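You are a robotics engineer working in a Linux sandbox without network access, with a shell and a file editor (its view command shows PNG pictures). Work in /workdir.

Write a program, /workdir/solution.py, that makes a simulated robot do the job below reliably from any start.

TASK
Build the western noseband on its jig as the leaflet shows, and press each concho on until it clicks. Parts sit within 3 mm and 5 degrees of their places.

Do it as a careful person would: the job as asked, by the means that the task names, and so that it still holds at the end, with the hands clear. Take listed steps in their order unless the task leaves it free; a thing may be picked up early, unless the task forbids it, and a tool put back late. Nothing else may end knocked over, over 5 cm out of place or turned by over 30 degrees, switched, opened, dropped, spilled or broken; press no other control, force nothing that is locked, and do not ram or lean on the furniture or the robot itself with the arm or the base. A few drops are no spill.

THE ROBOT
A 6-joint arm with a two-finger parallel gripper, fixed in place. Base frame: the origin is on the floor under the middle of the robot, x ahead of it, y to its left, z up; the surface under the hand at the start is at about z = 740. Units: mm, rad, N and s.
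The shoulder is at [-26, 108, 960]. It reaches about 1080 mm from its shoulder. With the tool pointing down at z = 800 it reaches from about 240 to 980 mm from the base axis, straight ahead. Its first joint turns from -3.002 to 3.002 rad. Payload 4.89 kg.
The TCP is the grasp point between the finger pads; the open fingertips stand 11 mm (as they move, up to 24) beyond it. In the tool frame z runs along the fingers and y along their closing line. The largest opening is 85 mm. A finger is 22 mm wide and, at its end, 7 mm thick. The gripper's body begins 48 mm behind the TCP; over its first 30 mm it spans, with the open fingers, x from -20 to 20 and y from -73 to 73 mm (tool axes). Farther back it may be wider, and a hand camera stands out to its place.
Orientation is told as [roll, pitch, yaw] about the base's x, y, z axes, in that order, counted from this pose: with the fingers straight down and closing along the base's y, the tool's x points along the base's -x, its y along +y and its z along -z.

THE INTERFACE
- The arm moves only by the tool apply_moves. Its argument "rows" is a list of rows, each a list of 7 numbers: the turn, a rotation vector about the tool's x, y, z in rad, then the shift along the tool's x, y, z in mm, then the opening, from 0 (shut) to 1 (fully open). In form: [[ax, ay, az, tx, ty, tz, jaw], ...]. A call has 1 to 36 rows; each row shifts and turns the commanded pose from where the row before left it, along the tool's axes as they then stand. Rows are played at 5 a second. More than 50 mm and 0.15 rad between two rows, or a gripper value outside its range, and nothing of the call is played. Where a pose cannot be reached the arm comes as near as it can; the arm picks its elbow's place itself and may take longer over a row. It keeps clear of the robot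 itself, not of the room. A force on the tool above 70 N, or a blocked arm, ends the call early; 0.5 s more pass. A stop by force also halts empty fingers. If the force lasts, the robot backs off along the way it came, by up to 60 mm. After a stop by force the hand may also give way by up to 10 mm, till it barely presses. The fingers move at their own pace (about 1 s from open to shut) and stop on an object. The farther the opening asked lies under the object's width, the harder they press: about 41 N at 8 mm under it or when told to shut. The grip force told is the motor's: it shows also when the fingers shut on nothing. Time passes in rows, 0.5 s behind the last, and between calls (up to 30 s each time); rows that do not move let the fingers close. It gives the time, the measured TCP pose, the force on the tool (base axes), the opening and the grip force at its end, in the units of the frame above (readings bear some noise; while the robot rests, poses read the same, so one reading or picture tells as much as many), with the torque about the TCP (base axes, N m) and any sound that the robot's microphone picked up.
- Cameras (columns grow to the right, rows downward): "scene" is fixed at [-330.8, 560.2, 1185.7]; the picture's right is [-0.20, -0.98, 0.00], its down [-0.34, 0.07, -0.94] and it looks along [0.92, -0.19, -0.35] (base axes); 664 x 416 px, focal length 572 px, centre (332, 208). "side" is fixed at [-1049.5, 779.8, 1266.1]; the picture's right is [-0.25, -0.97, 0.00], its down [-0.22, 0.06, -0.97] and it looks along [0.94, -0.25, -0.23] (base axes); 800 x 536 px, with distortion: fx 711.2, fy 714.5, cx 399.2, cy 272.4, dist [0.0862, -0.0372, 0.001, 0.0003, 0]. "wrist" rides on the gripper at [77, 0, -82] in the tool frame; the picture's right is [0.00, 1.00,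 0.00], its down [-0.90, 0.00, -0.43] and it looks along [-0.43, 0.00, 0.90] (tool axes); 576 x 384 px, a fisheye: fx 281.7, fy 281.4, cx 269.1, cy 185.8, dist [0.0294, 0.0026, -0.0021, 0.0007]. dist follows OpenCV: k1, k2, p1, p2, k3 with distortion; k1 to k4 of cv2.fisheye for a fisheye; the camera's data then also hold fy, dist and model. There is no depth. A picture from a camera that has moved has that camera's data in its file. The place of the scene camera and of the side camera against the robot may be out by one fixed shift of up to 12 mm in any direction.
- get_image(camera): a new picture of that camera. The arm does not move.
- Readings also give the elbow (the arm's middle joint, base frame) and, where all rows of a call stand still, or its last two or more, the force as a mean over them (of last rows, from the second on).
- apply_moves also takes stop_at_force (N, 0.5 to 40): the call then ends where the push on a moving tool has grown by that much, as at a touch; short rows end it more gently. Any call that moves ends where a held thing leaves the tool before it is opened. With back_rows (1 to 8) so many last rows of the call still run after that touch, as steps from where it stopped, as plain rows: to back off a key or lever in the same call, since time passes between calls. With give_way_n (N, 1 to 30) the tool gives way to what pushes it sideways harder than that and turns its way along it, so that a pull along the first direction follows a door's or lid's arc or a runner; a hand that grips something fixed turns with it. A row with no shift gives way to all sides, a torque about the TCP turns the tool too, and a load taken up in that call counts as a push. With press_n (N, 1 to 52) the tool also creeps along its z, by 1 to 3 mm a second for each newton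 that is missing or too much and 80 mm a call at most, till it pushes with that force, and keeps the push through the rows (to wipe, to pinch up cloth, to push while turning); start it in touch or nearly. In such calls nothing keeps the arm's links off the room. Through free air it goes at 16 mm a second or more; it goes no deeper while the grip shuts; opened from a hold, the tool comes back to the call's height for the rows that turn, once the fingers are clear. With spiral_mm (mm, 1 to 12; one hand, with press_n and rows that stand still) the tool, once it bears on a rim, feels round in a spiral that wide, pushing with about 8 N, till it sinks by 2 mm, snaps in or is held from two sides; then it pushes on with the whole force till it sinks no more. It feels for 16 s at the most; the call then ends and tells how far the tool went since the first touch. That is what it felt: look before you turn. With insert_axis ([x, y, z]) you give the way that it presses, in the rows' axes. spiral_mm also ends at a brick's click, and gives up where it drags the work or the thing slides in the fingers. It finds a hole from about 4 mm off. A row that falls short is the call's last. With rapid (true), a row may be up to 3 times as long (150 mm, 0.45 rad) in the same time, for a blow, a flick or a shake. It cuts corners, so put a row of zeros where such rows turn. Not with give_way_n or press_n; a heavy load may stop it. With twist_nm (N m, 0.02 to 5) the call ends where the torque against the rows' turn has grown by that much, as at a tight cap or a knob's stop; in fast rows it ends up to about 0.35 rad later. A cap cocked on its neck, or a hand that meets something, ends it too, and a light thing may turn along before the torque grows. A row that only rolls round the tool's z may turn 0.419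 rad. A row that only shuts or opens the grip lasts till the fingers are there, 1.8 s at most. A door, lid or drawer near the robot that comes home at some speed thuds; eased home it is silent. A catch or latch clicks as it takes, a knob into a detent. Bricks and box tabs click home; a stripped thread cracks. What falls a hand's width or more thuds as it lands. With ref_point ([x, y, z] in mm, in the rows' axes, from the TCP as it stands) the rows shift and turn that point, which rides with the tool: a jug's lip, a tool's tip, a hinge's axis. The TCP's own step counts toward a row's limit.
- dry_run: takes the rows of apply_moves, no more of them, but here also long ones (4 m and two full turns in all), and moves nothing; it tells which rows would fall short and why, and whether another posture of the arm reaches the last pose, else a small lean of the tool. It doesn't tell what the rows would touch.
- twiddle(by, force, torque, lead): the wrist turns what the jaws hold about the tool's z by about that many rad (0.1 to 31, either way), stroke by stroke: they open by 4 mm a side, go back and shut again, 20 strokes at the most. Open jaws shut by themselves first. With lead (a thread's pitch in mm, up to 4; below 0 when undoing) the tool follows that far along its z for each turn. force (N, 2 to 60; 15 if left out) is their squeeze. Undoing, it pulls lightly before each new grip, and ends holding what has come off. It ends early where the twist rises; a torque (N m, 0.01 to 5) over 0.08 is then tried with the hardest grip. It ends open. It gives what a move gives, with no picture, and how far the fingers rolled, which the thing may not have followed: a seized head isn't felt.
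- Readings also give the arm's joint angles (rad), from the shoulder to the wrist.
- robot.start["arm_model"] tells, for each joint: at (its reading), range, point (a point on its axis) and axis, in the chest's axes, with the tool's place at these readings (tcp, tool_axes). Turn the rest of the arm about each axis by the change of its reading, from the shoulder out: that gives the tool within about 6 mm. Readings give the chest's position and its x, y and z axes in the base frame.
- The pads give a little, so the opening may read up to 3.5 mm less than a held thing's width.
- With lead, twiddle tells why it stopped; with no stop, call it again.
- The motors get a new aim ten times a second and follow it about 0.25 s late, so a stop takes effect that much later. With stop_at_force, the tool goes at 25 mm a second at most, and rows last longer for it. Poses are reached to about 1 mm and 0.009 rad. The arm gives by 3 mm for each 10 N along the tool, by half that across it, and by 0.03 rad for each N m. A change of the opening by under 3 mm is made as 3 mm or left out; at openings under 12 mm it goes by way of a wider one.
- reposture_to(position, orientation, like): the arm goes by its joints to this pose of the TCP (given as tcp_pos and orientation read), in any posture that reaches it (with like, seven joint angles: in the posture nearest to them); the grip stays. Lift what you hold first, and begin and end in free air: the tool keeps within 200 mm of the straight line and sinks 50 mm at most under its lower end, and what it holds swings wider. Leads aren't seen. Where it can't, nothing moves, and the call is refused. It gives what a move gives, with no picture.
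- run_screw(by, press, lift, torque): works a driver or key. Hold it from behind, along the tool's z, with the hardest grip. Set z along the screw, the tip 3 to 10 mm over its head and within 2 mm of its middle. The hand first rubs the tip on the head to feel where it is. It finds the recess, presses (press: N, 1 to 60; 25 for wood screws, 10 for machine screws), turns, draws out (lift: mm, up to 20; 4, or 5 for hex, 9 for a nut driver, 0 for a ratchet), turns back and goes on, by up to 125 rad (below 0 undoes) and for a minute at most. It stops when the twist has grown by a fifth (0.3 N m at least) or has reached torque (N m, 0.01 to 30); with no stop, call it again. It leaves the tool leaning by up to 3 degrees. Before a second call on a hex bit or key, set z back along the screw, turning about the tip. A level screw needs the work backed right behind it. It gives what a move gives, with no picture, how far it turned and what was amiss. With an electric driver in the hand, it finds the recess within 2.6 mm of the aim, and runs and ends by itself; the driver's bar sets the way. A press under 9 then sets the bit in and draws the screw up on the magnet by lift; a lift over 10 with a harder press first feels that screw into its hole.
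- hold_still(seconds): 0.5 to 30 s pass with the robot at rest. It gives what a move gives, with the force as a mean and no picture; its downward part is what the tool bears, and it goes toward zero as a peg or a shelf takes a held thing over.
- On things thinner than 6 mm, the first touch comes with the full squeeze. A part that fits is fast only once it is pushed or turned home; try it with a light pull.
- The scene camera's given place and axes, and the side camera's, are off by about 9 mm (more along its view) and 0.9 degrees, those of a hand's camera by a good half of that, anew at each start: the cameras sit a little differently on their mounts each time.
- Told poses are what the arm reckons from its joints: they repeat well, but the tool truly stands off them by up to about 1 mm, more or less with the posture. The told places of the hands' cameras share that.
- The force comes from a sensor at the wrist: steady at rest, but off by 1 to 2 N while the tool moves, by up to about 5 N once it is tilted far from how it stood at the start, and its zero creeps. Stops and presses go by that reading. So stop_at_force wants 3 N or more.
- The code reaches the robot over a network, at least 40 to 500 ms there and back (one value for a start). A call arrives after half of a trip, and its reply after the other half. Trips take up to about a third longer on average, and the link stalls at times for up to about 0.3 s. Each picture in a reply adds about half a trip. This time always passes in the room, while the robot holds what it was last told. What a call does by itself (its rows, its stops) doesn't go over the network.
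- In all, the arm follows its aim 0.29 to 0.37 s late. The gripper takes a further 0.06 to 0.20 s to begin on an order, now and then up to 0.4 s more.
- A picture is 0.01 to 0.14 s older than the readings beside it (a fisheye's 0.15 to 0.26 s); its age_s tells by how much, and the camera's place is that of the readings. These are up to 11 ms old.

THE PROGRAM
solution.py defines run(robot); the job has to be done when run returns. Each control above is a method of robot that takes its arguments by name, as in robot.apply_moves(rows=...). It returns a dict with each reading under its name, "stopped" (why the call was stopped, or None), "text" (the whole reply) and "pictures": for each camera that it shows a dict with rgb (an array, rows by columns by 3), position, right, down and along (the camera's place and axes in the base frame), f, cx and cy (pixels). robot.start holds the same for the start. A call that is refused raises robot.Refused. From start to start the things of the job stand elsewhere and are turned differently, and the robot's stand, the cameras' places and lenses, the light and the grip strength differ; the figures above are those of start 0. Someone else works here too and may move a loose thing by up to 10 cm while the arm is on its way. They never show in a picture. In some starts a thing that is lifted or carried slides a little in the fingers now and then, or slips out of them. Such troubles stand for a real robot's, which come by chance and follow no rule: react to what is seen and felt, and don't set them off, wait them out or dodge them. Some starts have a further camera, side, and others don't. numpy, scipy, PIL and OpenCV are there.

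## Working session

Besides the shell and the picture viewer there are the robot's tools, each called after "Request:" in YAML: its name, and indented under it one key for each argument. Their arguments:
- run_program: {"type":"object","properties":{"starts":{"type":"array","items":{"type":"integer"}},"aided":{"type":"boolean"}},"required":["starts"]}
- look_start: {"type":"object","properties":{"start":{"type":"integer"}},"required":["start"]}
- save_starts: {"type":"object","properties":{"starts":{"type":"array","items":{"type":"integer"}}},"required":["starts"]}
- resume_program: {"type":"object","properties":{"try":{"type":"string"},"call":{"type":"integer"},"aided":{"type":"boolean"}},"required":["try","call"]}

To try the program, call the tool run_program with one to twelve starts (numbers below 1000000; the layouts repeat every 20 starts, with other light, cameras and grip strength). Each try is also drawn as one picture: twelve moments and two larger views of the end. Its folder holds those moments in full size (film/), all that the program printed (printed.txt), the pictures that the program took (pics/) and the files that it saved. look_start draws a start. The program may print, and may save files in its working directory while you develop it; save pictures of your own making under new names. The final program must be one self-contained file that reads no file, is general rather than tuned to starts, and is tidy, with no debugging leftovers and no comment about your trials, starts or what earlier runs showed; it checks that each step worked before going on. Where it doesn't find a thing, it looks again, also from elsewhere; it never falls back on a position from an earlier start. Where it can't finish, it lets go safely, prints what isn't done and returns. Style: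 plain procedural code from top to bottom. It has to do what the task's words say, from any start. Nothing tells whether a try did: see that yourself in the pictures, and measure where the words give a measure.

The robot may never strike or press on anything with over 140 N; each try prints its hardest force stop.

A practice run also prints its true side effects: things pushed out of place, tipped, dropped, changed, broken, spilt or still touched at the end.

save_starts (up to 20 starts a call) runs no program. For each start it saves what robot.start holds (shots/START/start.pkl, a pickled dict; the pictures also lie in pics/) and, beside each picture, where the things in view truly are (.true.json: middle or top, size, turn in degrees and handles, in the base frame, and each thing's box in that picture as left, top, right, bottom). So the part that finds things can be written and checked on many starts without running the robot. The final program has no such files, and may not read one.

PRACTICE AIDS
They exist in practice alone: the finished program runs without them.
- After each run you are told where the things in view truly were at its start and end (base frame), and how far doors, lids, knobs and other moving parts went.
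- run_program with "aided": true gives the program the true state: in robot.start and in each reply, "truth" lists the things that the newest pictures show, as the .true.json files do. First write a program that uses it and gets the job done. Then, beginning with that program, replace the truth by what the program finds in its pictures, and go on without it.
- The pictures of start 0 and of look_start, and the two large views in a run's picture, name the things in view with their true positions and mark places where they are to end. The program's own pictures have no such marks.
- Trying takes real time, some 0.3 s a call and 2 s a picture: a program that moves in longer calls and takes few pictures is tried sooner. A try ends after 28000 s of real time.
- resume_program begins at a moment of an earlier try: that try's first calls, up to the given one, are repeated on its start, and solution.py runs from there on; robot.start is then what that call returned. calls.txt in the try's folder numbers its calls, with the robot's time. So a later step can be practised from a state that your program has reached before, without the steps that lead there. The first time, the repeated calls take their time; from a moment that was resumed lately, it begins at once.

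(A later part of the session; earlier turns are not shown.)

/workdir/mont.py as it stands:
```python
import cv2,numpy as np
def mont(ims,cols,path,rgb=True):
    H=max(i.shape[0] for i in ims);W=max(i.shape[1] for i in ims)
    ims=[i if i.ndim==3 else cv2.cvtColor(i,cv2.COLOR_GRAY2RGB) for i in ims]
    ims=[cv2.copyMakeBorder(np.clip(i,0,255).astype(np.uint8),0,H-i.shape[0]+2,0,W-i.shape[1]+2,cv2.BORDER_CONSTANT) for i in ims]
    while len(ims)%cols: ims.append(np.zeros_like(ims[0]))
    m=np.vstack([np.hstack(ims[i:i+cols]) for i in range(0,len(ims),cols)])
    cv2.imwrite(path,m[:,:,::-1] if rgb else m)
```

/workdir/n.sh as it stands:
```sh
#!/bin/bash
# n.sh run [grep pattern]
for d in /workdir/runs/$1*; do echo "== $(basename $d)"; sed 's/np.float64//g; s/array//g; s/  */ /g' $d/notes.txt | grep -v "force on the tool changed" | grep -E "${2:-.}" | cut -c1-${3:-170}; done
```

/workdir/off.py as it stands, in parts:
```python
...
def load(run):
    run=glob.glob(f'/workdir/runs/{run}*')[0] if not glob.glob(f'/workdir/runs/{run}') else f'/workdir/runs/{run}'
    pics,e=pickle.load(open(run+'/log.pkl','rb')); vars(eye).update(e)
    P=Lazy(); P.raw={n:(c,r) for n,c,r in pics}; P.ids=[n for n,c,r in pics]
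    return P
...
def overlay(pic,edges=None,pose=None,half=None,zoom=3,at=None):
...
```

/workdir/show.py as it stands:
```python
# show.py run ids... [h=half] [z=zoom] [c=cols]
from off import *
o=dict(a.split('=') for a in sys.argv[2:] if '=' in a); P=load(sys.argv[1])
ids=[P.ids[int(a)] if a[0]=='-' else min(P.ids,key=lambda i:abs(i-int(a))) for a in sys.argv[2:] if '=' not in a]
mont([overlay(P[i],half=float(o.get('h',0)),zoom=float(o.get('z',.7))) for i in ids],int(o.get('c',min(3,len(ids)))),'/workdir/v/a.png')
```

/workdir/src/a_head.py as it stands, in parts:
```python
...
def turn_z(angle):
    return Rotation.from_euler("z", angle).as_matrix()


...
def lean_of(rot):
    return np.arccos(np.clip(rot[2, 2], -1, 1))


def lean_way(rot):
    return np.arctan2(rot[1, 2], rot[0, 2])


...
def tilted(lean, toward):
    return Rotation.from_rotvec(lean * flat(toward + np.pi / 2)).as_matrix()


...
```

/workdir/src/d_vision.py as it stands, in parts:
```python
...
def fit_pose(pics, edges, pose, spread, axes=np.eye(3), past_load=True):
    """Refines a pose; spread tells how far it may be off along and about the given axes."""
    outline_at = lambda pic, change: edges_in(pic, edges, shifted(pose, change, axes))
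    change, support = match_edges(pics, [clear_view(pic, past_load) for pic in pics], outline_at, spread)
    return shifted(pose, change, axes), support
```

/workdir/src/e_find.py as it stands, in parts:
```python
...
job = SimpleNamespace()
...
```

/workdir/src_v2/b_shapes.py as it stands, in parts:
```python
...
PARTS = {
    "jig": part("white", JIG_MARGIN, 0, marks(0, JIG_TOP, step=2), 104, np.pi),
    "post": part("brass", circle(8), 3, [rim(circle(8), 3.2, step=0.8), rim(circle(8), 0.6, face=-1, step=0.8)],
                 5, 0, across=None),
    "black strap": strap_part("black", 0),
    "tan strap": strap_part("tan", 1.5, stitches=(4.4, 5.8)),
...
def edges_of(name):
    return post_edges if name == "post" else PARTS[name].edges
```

```bash
cd /workdir; f(){ ./n.sh $1 "examine|candid" 190 | awk -F'[][]' -v a=$2 -v b=$3 '$2>=a && $2<=b' | awk '!/examine/ || $(NF-1)>0.34' | head -$4; }; f 030_start91 444 612 9; echo; f 030_start92 639 760 7; echo;  f 030_start92 935 1175 14; echo; f 030_start93 996 1172 12
```

```text
[444] examine black rosette (([568.54, 390.65, 767.19]), (-44.0), (0.0)) 0.78 1.00
[452] candidates black rosette [(0.8, 504, 452)]
[497] candidates black rosette [(0.54, 500, 453), (0.41, 481, 136), (0.38, 177, 438), (0.35, 201, 419), (0.31, 89, 526), (0.31, 146, 469), (0.31, 526, 92), (0.28, 585, 29)]
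[542] candidates black rosette [(0.74, 572, 393), (0.72, 502, 448), (0.6, 510, 100), (0.5, 115, 503), (0.39, 167, 453), (0.37, 494, 126), (0.37, 188, 432), (0.31, 567, 45), (0.31, 544, 68)]
[546] examine black rosette (([568.28, 390.58, 766.97]), (15.9), (0.0)) 0.80 1.00
[587] candidates black rosette [(0.79, 502, 451), (0.73, 572, 393), (0.63, 710, -97), (0.39, 497, 120), (0.39, 177, 440), (0.36, 198, 419), (0.34, 479, 144), (0.31, 541, 76), (0.31, 156, 461
[595] examine black rosette (([568.28, 390.53, 767.04]), (-4.0), (0.0)) 0.80 1.00

[639] candidates natural rosette [(0.79, 414, 673), (0.39, 765, 448), (0.36, 746, 81), (0.36, 462, 672), (0.36, 567, 252), (0.36, 629, 307), (0.35, 348, 625), (0.34, 282, 834), (0.34, 771, 2
[647] candidates natural rosette [(0.4, 769, 444), (0.31, 799, 383), (0.3, 776, 284), (0.3, 878, 299), (0.27, 709, 389), (0.26, 740, 416), (0.25, 788, 423)]
[700] candidates natural rosette [(0.78, 414, 679), (0.39, 462, 670), (0.38, 765, 448), (0.37, 699, 381), (0.36, 567, 252), (0.35, 744, 81), (0.34, 515, 717), (0.33, 629, 306), (0.33, 771, 2
[733] candidates natural rosette [(0.76, 414, 679), (0.39, 770, 433), (0.37, 506, 726), (0.36, 450, 658), (0.36, 717, 228), (0.36, 746, 84), (0.35, 341, 897), (0.35, 569, 253), (0.34, 935, 2
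[737] examine natural rosette (([416.53, 679.39, 757.62]), (0.3), (0.0)) 0.73 1.00
[749] candidates natural rosette [(0.78, 554, 508), (0.33, 431, 635), (0.3, 704, 392), (0.28, 663, 356), (0.27, 459, 661), (0.27, 633, 329), (0.26, 425, 667)]
[753] examine natural rosette (([549.27, 503.28, 776.5 ]), (-1.0), (19.8)) 0.83 1.00

[946] candidates silver concho [(0.95, 639, 223), (0.95, 586, 557), (0.95, 571, 390), (0.75, 704, 351), (0.54, 709, 229), (0.52, 547, 560), (0.5, 486, 473), (0.5, 610, 506), (0.49, 564, 441)
[950] examine silver concho (([572.25, 392.13, 747.2 ]), (170.0), (180.0)) 0.74 0.94
[967] examine silver concho (([267.52, 645.67, 762.9 ]), (16.1), (94.5)) 0.38 0.76
[971] candidates silver concho [(0.83, 282, 794), (0.75, 409, 673), (0.69, 325, 647), (0.67, 249, 721), (0.53, 344, 731), (0.39, 356, 816), (0.37, 251, 511), (0.37, 151, 620), (0.36, 98, 672
[975] examine silver concho (([331.91, 652.75, 753.62]), (103.8), (103.4)) 0.37 0.98
[999] candidates silver concho [(0.75, 287, 802), (0.72, 413, 677), (0.66, 365, 837), (0.66, 447, 756), (0.6, 255, 729), (0.48, 349, 738)]
[1048] candidates silver concho [(0.92, 373, 829), (0.91, 790, 385), (0.91, 454, 747), (0.9, 869, 302), (0.88, 637, 211), (0.81, 769, 288), (0.75, 279, 792), (0.72, 416, 656), (0.72, 552, 51
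[1085] candidates silver concho [(0.93, 788, 390), (0.92, 371, 831), (0.91, 588, 549), (0.91, 871, 296), (0.89, 454, 749), (0.86, 637, 213), (0.78, 586, 570), (0.77, 771, 282), (0.77, 546, 5
[1097] examine silver concho (([586.46, 548.38, 773.41]), (-4.5), (0.0)) 0.69 1.00
[1113] examine silver concho (([586.69, 548.39, 773.27]), (-4.4), (0.0)) 0.65 1.00
[1117] examine silver concho (([776.52, 279.19, 756.74]), (160.0), (180.0)) 0.38 1.00
[1121] examine silver concho (([551.68, 517.77, 744.82]), (27.5), (88.1)) 0.42 1.00
[1138] candidates silver concho [(0.98, 595, 560), (0.93, 456, 745), (0.92, 871, 300), (0.91, 792, 383), (0.9, 369, 833), (0.88, 637, 209), (0.79, 765, 276), (0.79, 560, 502), (0.77, 281, 79
[1142] examine silver concho (([586.77, 548.45, 773.27]), (25.3), (0.0)) 0.66 1.00

[996] examine silver concho (([584.76, 415.47, 773.29]), (-131.7), (0.0)) 0.67 1.00
[1004] candidates silver concho [(0.74, 383, 569), (0.67, 339, 732), (0.66, 416, 645), (0.59, 299, 545), (0.51, 319, 631), (0.46, 550, 447), (0.45, 598, 498), (0.38, 615, 487), (0.35, 624, 4
[1045] candidates silver concho [(0.94, 342, 729), (0.93, 729, 308), (0.91, 424, 646), (0.9, 814, 219), (0.9, 715, 200), (0.86, 580, 133), (0.86, 645, 272), (0.83, 379, 566), (0.75, 257, 686
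[1082] candidates silver concho [(0.97, 591, 424), (0.93, 340, 731), (0.92, 812, 219), (0.9, 733, 304), (0.89, 422, 648), (0.85, 645, 272), (0.85, 580, 135), (0.83, 549, 370), (0.79, 216, 62
[1086] examine silver concho (([584.77, 415.53, 773.62]), (17.9), (0.0)) 0.67 1.00
[1114] examine silver concho (([561.22, 372.33, 749.93]), (4.7), (86.4)) 0.45 0.98
[1135] candidates silver concho [(0.96, 593, 418), (0.94, 426, 646), (0.93, 810, 223), (0.92, 731, 306), (0.92, 338, 733), (0.86, 647, 268), (0.86, 580, 131), (0.79, 381, 566), (0.78, 552, 3
[1139] examine silver concho (([584.8 , 415.54, 773.13]), (17.8), (0.0)) 0.63 1.00
[1171] examine silver concho (([544.99, 371.72, 776.37]), (8.1), (0.0)) 0.36 0.97
```

```bash
cd /workdir; ./n.sh 030_start91 "examine" 120 | awk -F'[][]' '$2>=445 && $2<=460'; ./n.sh 030_start92 "examine" 120 | awk -F'[][]' '$2>=640 && $2<=646';./n.sh 030_start93 "examine" 120 | awk -F'[][]' '$2>=997 && $2<=1001'; python3 - <<'E'
from off import *
ims=[]
for run,ids in (('030_start91',(454,456)),('030_start92',(641,643,965,967))):
    P=load(run); ims+=[overlay(P[i],zoom=.7) for i in ids]
P=load('030_start93'); ims+=[overlay(P[i],zoom=.7) for i in (998,1000,1033)]
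mont(ims,3,'v/a.png')
E
```

```text
[448] examine black rosette (([523. , 549.34, 757.95]), (14.3), (0.0)) 0.01 0.00
[456] examine black rosette (([506.82, 451.06, 756.42]), (11.2), (0.0)) 0.26 0.99
[460] examine black rosette (([376.5 , 695.08, 761.39]), (26.8), (0.0)) 0.01 0.00
[643] examine natural rosette (([774.13, 450.82, 745.23]), (12.8), (0.0)) 0.15 1.00
[1000] examine silver concho (([439.75, 625.56, 790.81]), (180.0), (180.0)) 0.06 0.65
```

View /workdir/v/a.png

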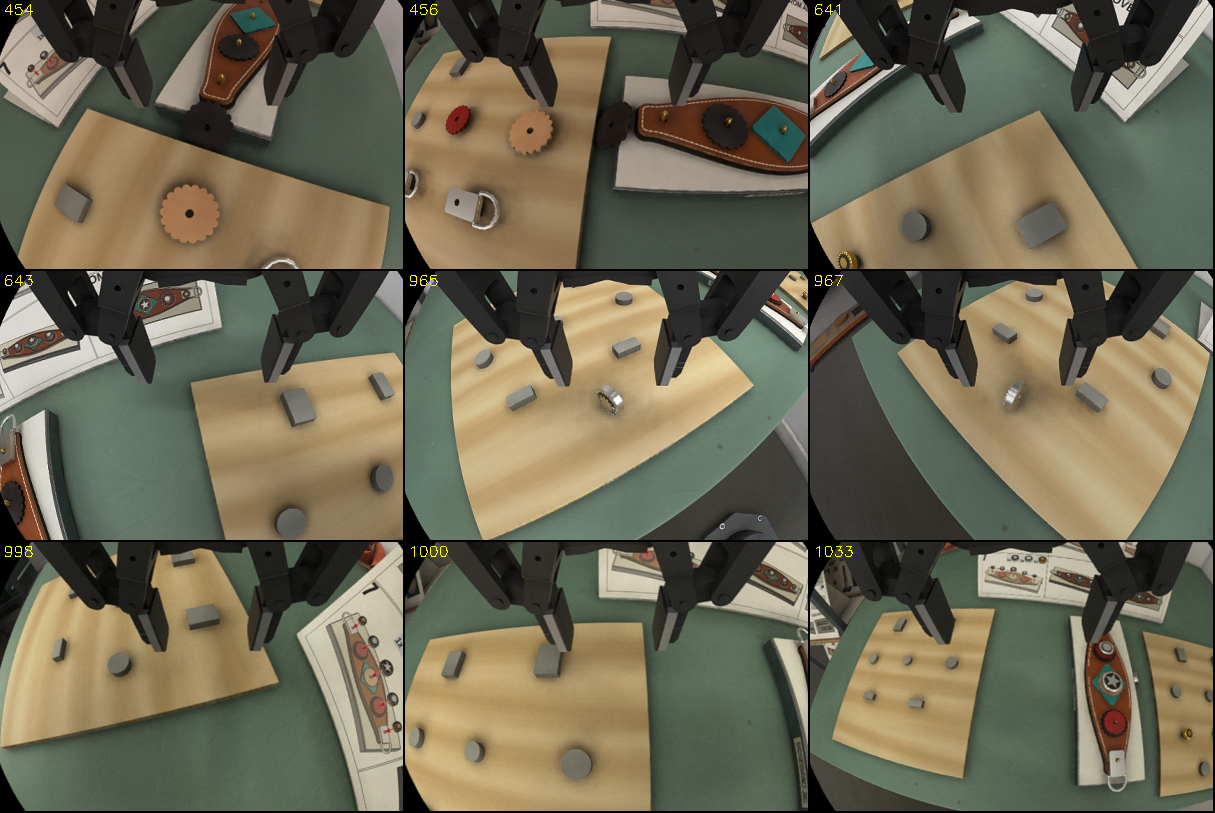

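```bash
cd /workdir; cat > slips.py <<'E'
import glob,re,numpy as np
F=lambda s:[float(x) for x in re.findall(r'-?\d+\.?\d*',s)]
n=0;seen=set()
for d in sorted(glob.glob('runs/0*')):
    try: L=[l.replace('np.float64','').replace('array','') for l in open(d+'/notes.txt')]
    except: continue
    if sum('----' in l for l in L)>8: n+=1
    for l in L:
        if '----' in l: name=l.split("'")[1] if "'" in l else l[-20:]
        if 'gripped' in l and '[' in l[3:]:
            try: g=np.array(F(l.split('] ',1)[1])[:3])
            except: pass
        if 'left the tool' in l and '!' in l:
            p=np.array(F(l.split('!',1)[1])[:3]); print(d[5:],name,'from origin %.0f up %.0f'%(np.hypot(*(p-g)[:2]),p[2]-g[2]),'|',end=' ')
print(n)
E
python3 slips.py
```

```text
010_start0 tan strap from origin 119 up 27 | 010_start0 silver concho from origin 366 up 12 | 012_start0 post from origin 0 up 16 | 014_start0 black strap from origin 148 up 29 | 014_start0 brass concho from origin 0 up 31 | 016_start43 tan strap from origin 611 up 13 | 017_start47 diamond from origin 250 up 30 | 020_start66 black strap from origin 118 up 28 | 020_start66 black strap from origin 76 up 13 | 020_start66 black strap from origin 4 up 18 | 020_start66 tan strap from origin 94 up 28 | 021_start74 post from origin 172 up 39 | 021_start74 post from origin 303 up 38 | 021_start74 tan strap from origin 5 up 27 | 021_start75 tan strap from origin 295 up 28 | 023_start74 post from origin 0 up 14 | 023_start79 brass concho from origin 109 up 30 | 024_start82 post from origin 1 up 37 | 028_start83 tan strap from origin 233 up 13 | 028_start84 tan strap from origin 154 up 27 | 029_start84 post from origin 138 up 38 | 029_start84 dee clip from origin 259 up 29 | 029_start87 dee clip from origin 523 up -7 | 029_start87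 dee clip from origin 519 up -9 | 029_start87 dee clip from origin 17 up -10 | 029_start90 brass concho from origin 199 up 31 | 029_start90 brass concho from origin 193 up 38 | 030_start93 silver concho from origin 0 up 30 | 030_start93 silver concho from origin 22 up 3 | 030_start93 silver concho from origin 9 up -4 | 31
```

```bash
cd /workdir; ./n.sh 030_start87 "examine|roomy|felt|gripped|MISH" 160 | awk -F'[][]' '$2>=270 && $2<=450' | grep -v MISH | head -40; python3 show.py 030_start87 280 370 z=1.0 c=2
```

```text
[277] examine black strap (([626.05, 385.64, 756.03]), (135.4), (22.9)) 0.87 1.00
[283] gripped black strap [622.45 380.75 782.61] o[0.403, -0.007, -0.778] F[-3.6, -3.6, 12.4] w0.0/15.5 [622.59 382.22 777.31] None
[293] examine black strap (([621.82, 380.74, 753.98]), (134.9), (18.3)) 0.81 1.00
[297] gripped black strap [612.36 383.28 781.26] o[0.328, -0.003, -0.787] F[-3.6, -3.6, 13.1] w1.5/4.3 [612.68 384.36 774.67] None
[307] examine black strap (([612.43, 370.64, 751.57]), (134.9), (14.7)) 0.80 1.00
[323] roomy [((29.0), -45, 45), ((46.4), -45, 45), ((57.7), -45, 68), ((57.7), -45, 68)]
[326] felt 17.58 [-0.7, -0.5, 1.0]
[327] felt 17.58 [-0.3, -0.1, 1.1]
[336] examine black strap (([612.43, 370.65, 751.4 ]), (134.9), (14.7)) 0.79 1.00
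[340] gripped black strap [596.72 378.95 776.19] o[0.255, 0.004, -0.791] F[-6.8, -5.2, 9.8] w0.0/15.0 [598.18 380.46 772.55] None
[350] examine black strap (([605.78, 363.64, 740.63]), (134.7), (0.0)) 0.66 1.00
[354] felt 16.76 [-0.5, -0.2, 0.9]
[355] felt 16.36 [-1.6, -0.8, 1.5]
[364] examine black strap (([605.71, 363.5 , 740.46]), (134.7), (0.0)) 0.65 1.00
[372] roomy [((6.5), -45, 45), ((6.5), -45, 45), ((20.3), -45, 58), ((20.3), -45, 58)]
[375] felt 8.37 [-0.1, -0.9, 0.9]
[376] felt 8.37 [-0.4, -0.6, 1.4]
[377] gripped black strap [536.16 434.81 771.04] o[0.005, 0.0, -0.794] F[-0.7, -0.3, 0.1] w0.0/20.2 [535.53 434.74 762.57] 8.37
[387] examine black strap (([605.71, 363.63, 740.9 ]), (134.7), (0.0)) 0.68 1.00
[390] felt 16.80 [-1.3, -1.5, 2.0]
[391] felt 16.50 [-0.4, -1.1, 2.5]
[400] examine black strap (([605.71, 363.48, 741.11]), (134.7), (0.0)) 0.71 1.00
[403] felt 16.71 [-1.0, -1.4, 1.9]
[404] felt 16.51 [-0.5, -1.0, 1.1]
[413] examine black strap (([605.7 , 363.78, 740.68]), (134.7), (0.0)) 0.67 1.00
[421] roomy [((6.5), -45, 45), ((6.5), -45, 45), ((20.3), -45, 58), ((20.3), -45, 58)]
[424] felt 13.73 [-1.4, -1.4, 1.7]
[425] felt 13.43 [-1.2, -1.2, 2.0]
[434] examine black strap (([605.76, 363.47, 740.65]), (134.7), (0.0)) 0.68 1.00
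[437] felt 16.89 [-0.7, -0.7, 0.9]
[438] felt 16.69 [-0.2, -0.4, 0.8]
[447] examine black strap (([605.6 , 363.53, 741.1 ]), (134.7), (0.0)) 0.70 1.00
[450] felt 16.99 [-0.6, -1.0, 0.7]
```

View /workdir/v/a.png

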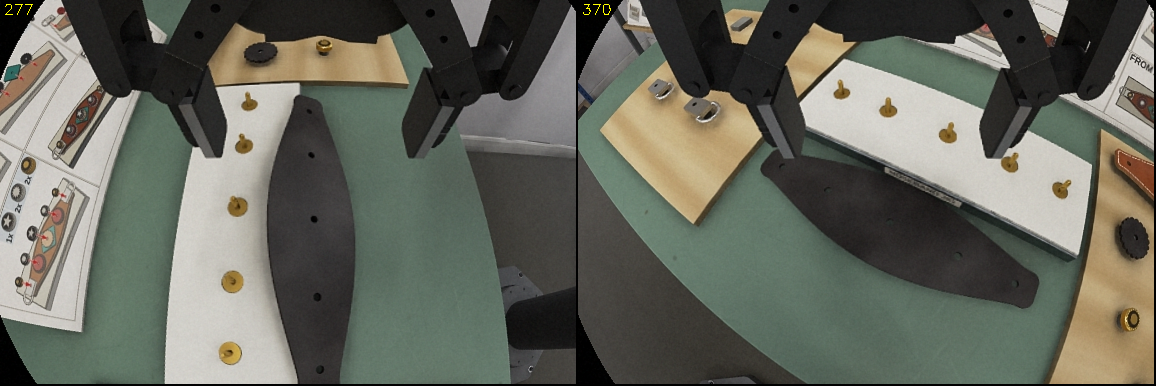

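```bash
cd /workdir; for r in 028_start83 028_start86 029_start84 029_start90 030_start92 030_start93; do ./n.sh $r "examine|gripped|missed" 175 | grep -v PRINT | grep -B2 missed | grep -v "^--\|MISHAP" | sed 's/examine//; s/gripped//' ; done | grep -v "black rosette (( *\[5[56]\|black rosette \[5[56]" | head -44
```

```text
[295]  tan strap (([717.86, 301.94, 769.63]), (136.0), (8.7)) 0.65 1.00
[300]  tan strap [719.7 299.38 787.77] o[-0.047, -0.136, 2.379] F[-3.4, -6.6, 17.6] w0.0/16.3 [718.77 300.12 782.91] None
[311]  tan strap (([731.15, 318.37, 762.37]), (128.7), (4.6)) 0.70 1.00
[316]  tan strap [736.55 307.43 783.54] o[-0.023, -0.077, 2.257] F[-8.1, -9.4, 19.3] w45.2/23.2 [737.36 310.47 775.04] None
[653]  red rosette (([618.14, 477.15, 741.23]), (7.2), (0.0)) 0.81 1.00
[657]  red rosette [618.62 477.3 764.37] o[-0.002, -0.004, 0.655] F[-1.4, 0.4, 4.1] w0.0/15.7 [618.14 477.15 762.83] None
[765]  star concho (([707.02, 349.94, 768.8 ]), (47.1), (77.0)) 0.46 1.00
[778]  star concho [709.68 348.33 790.44] o[-0.004, 0.004, 2.78] F[-1.3, -2.1, 3.8] w0.0/16.6 [709.53 348.98 788.59] None
[273]  diamond (([702.14, 376.29, 756.42]), (45.9), (32.4)) 0.65 1.00
[285]  diamond [714.03 370.2 781.09] o[0.358, 0.25, 0.161] F[1.2, -0.3, 0.6] w0.0/30.8 [713.19 371.38 778.2 ] 2.69
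[296]  diamond (([701.3 , 364.66, 753.86]), (44.8), (24.7)) 0.60 1.00
[300]  diamond [707.4 351.84 780.31] o[0.323, -0.283, 1.427] F[1.3, 0.1, -0.4] w0.0/32.1 [705.87 353. 777.62] 2.69
[620]  natural rosette (([554.92, 426.28, 753.22]), (26.4), (39.8)) 0.80 1.00
[634]  natural rosette [545.14 433.66 779.22] o[0.049, -0.445, -0.773] F[-14.3, 2.7, 20.5] w0.0/28.2 [548.7 431.21 772.07] None
[435]  black rosette (([723.01, 291.21, 746.58]), (0.6), (17.2)) 0.75 1.00
[439]  black rosette [718.65 295.69 776.17] o[-0.286, -0.08, 0.545] F[-0.6, 1.2, -0.5] w0.0/32.0 [718.81 295.22 776.38] None
[753]  red rosette (([872.68, 123.8 , 749.29]), (6.0), (0.0)) 0.81 1.00
[774]  red rosette [873.04 124.52 775.33] o[-0.002, -0.004, -0.37] F[-1.2, 2.0, 5.0] w0.0/30.0 [872.67 123.79 773.03] None
[470]  black rosette (([630.29, 500.48, 751.15]), (10.2), (32.8)) 0.74 1.00
[484]  black rosette [636.55 495.79 777.84] o[0.434, -0.033, 1.046] F[0.4, 0.1, -1.6] w0.0/18.7 [636.95 495.96 778.25] None
[494]  black rosette (([635.55, 497.52, 748.49]), (9.0), (25.2)) 0.67 1.00
[498]  black rosette [642.85 492.31 774.18] o[-0.119, -0.419, 2.801] F[0.9, -0.5, 1.2] w0.0/14.1 [642.32 492.7 772.93] None
[899]  silver concho (([649.15, 157.24, 756.37]), (20.4), (17.0)) 0.52 1.00
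[904]  silver concho [645.08 163.36 784.07] o[-0.251, -0.167, 0.114] F[-2.0, 1.1, 8.3] w0.0/22.3 [644.5 162.92 780.43] None
[914]  silver concho (([653.26, 162.99, 753.92]), (0.6), (17.8)) 0.65 1.00
[919]  silver concho [650.65 170.59 778.96] o[0.314, 0.026, -2.866] F[-0.6, 1.1, 3.9] w0.0/22.8 [650.58 170.22 777.87] None
```

```bash
cd /workdir; cat > t34.py <<'E'
from off import *
job.bench=740; job.done=[]
ims=[]
def T(run,ids,name,mid,leans):
    P=load(run); pics=[P[i] for i in ids]; res=[]; h=PARTS[name].height/2
    for lean in leans:
      for tw in np.arange(12)*np.pi/6:
        rot=tilted(lean,tw)
        for k in range(3):
            r=rot@turn_z(k*PARTS[name].period/3)
            p,s=fit_pose(pics,edges_of(name),(np.array(mid)-h*rot[:,2],r),[2,2,2,.12,.12,PARTS[name].period/6],r); res.append((s.mean(),s,p))
    res.sort(key=lambda r:-r[0])
    for _,s,p in res[:3]: print(name,s,p[0],np.degrees([lean_of(p[1]),lean_way(p[1])]))
    ims.extend(overlay(q,edges_of(name),res[0][2],half=45,zoom=3.3) for q in pics)
T('030_start91',(454,456),'black rosette',(504,453,756),(.15,.3,.5))
T('030_start92',(965,967),'silver concho',(269,645,761),(np.pi/2,))
mont(ims,4,'v/a.png')
E
python3 t34.py
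```

```text
black rosette [0.57 0.52] [505.06 453.25 755.2 ] [ 43.55 133.73]
black rosette [0.56 0.47] [504.99 453.25 755.29] [ 42.   132.47]
black rosette [0.52 0.45] [504.93 453.3  755.23] [ 40.15 129.25]
silver concho [0.61 0.19] [263.97 648.41 761.27] [ 81.63 -34.77]
silver concho [0.57 0.2 ] [263.97 648.54 761.37] [ 82.03 -34.03]
silver concho [0.57 0.19] [264.59 649.2  761.33] [ 81.21 -32.91]
```

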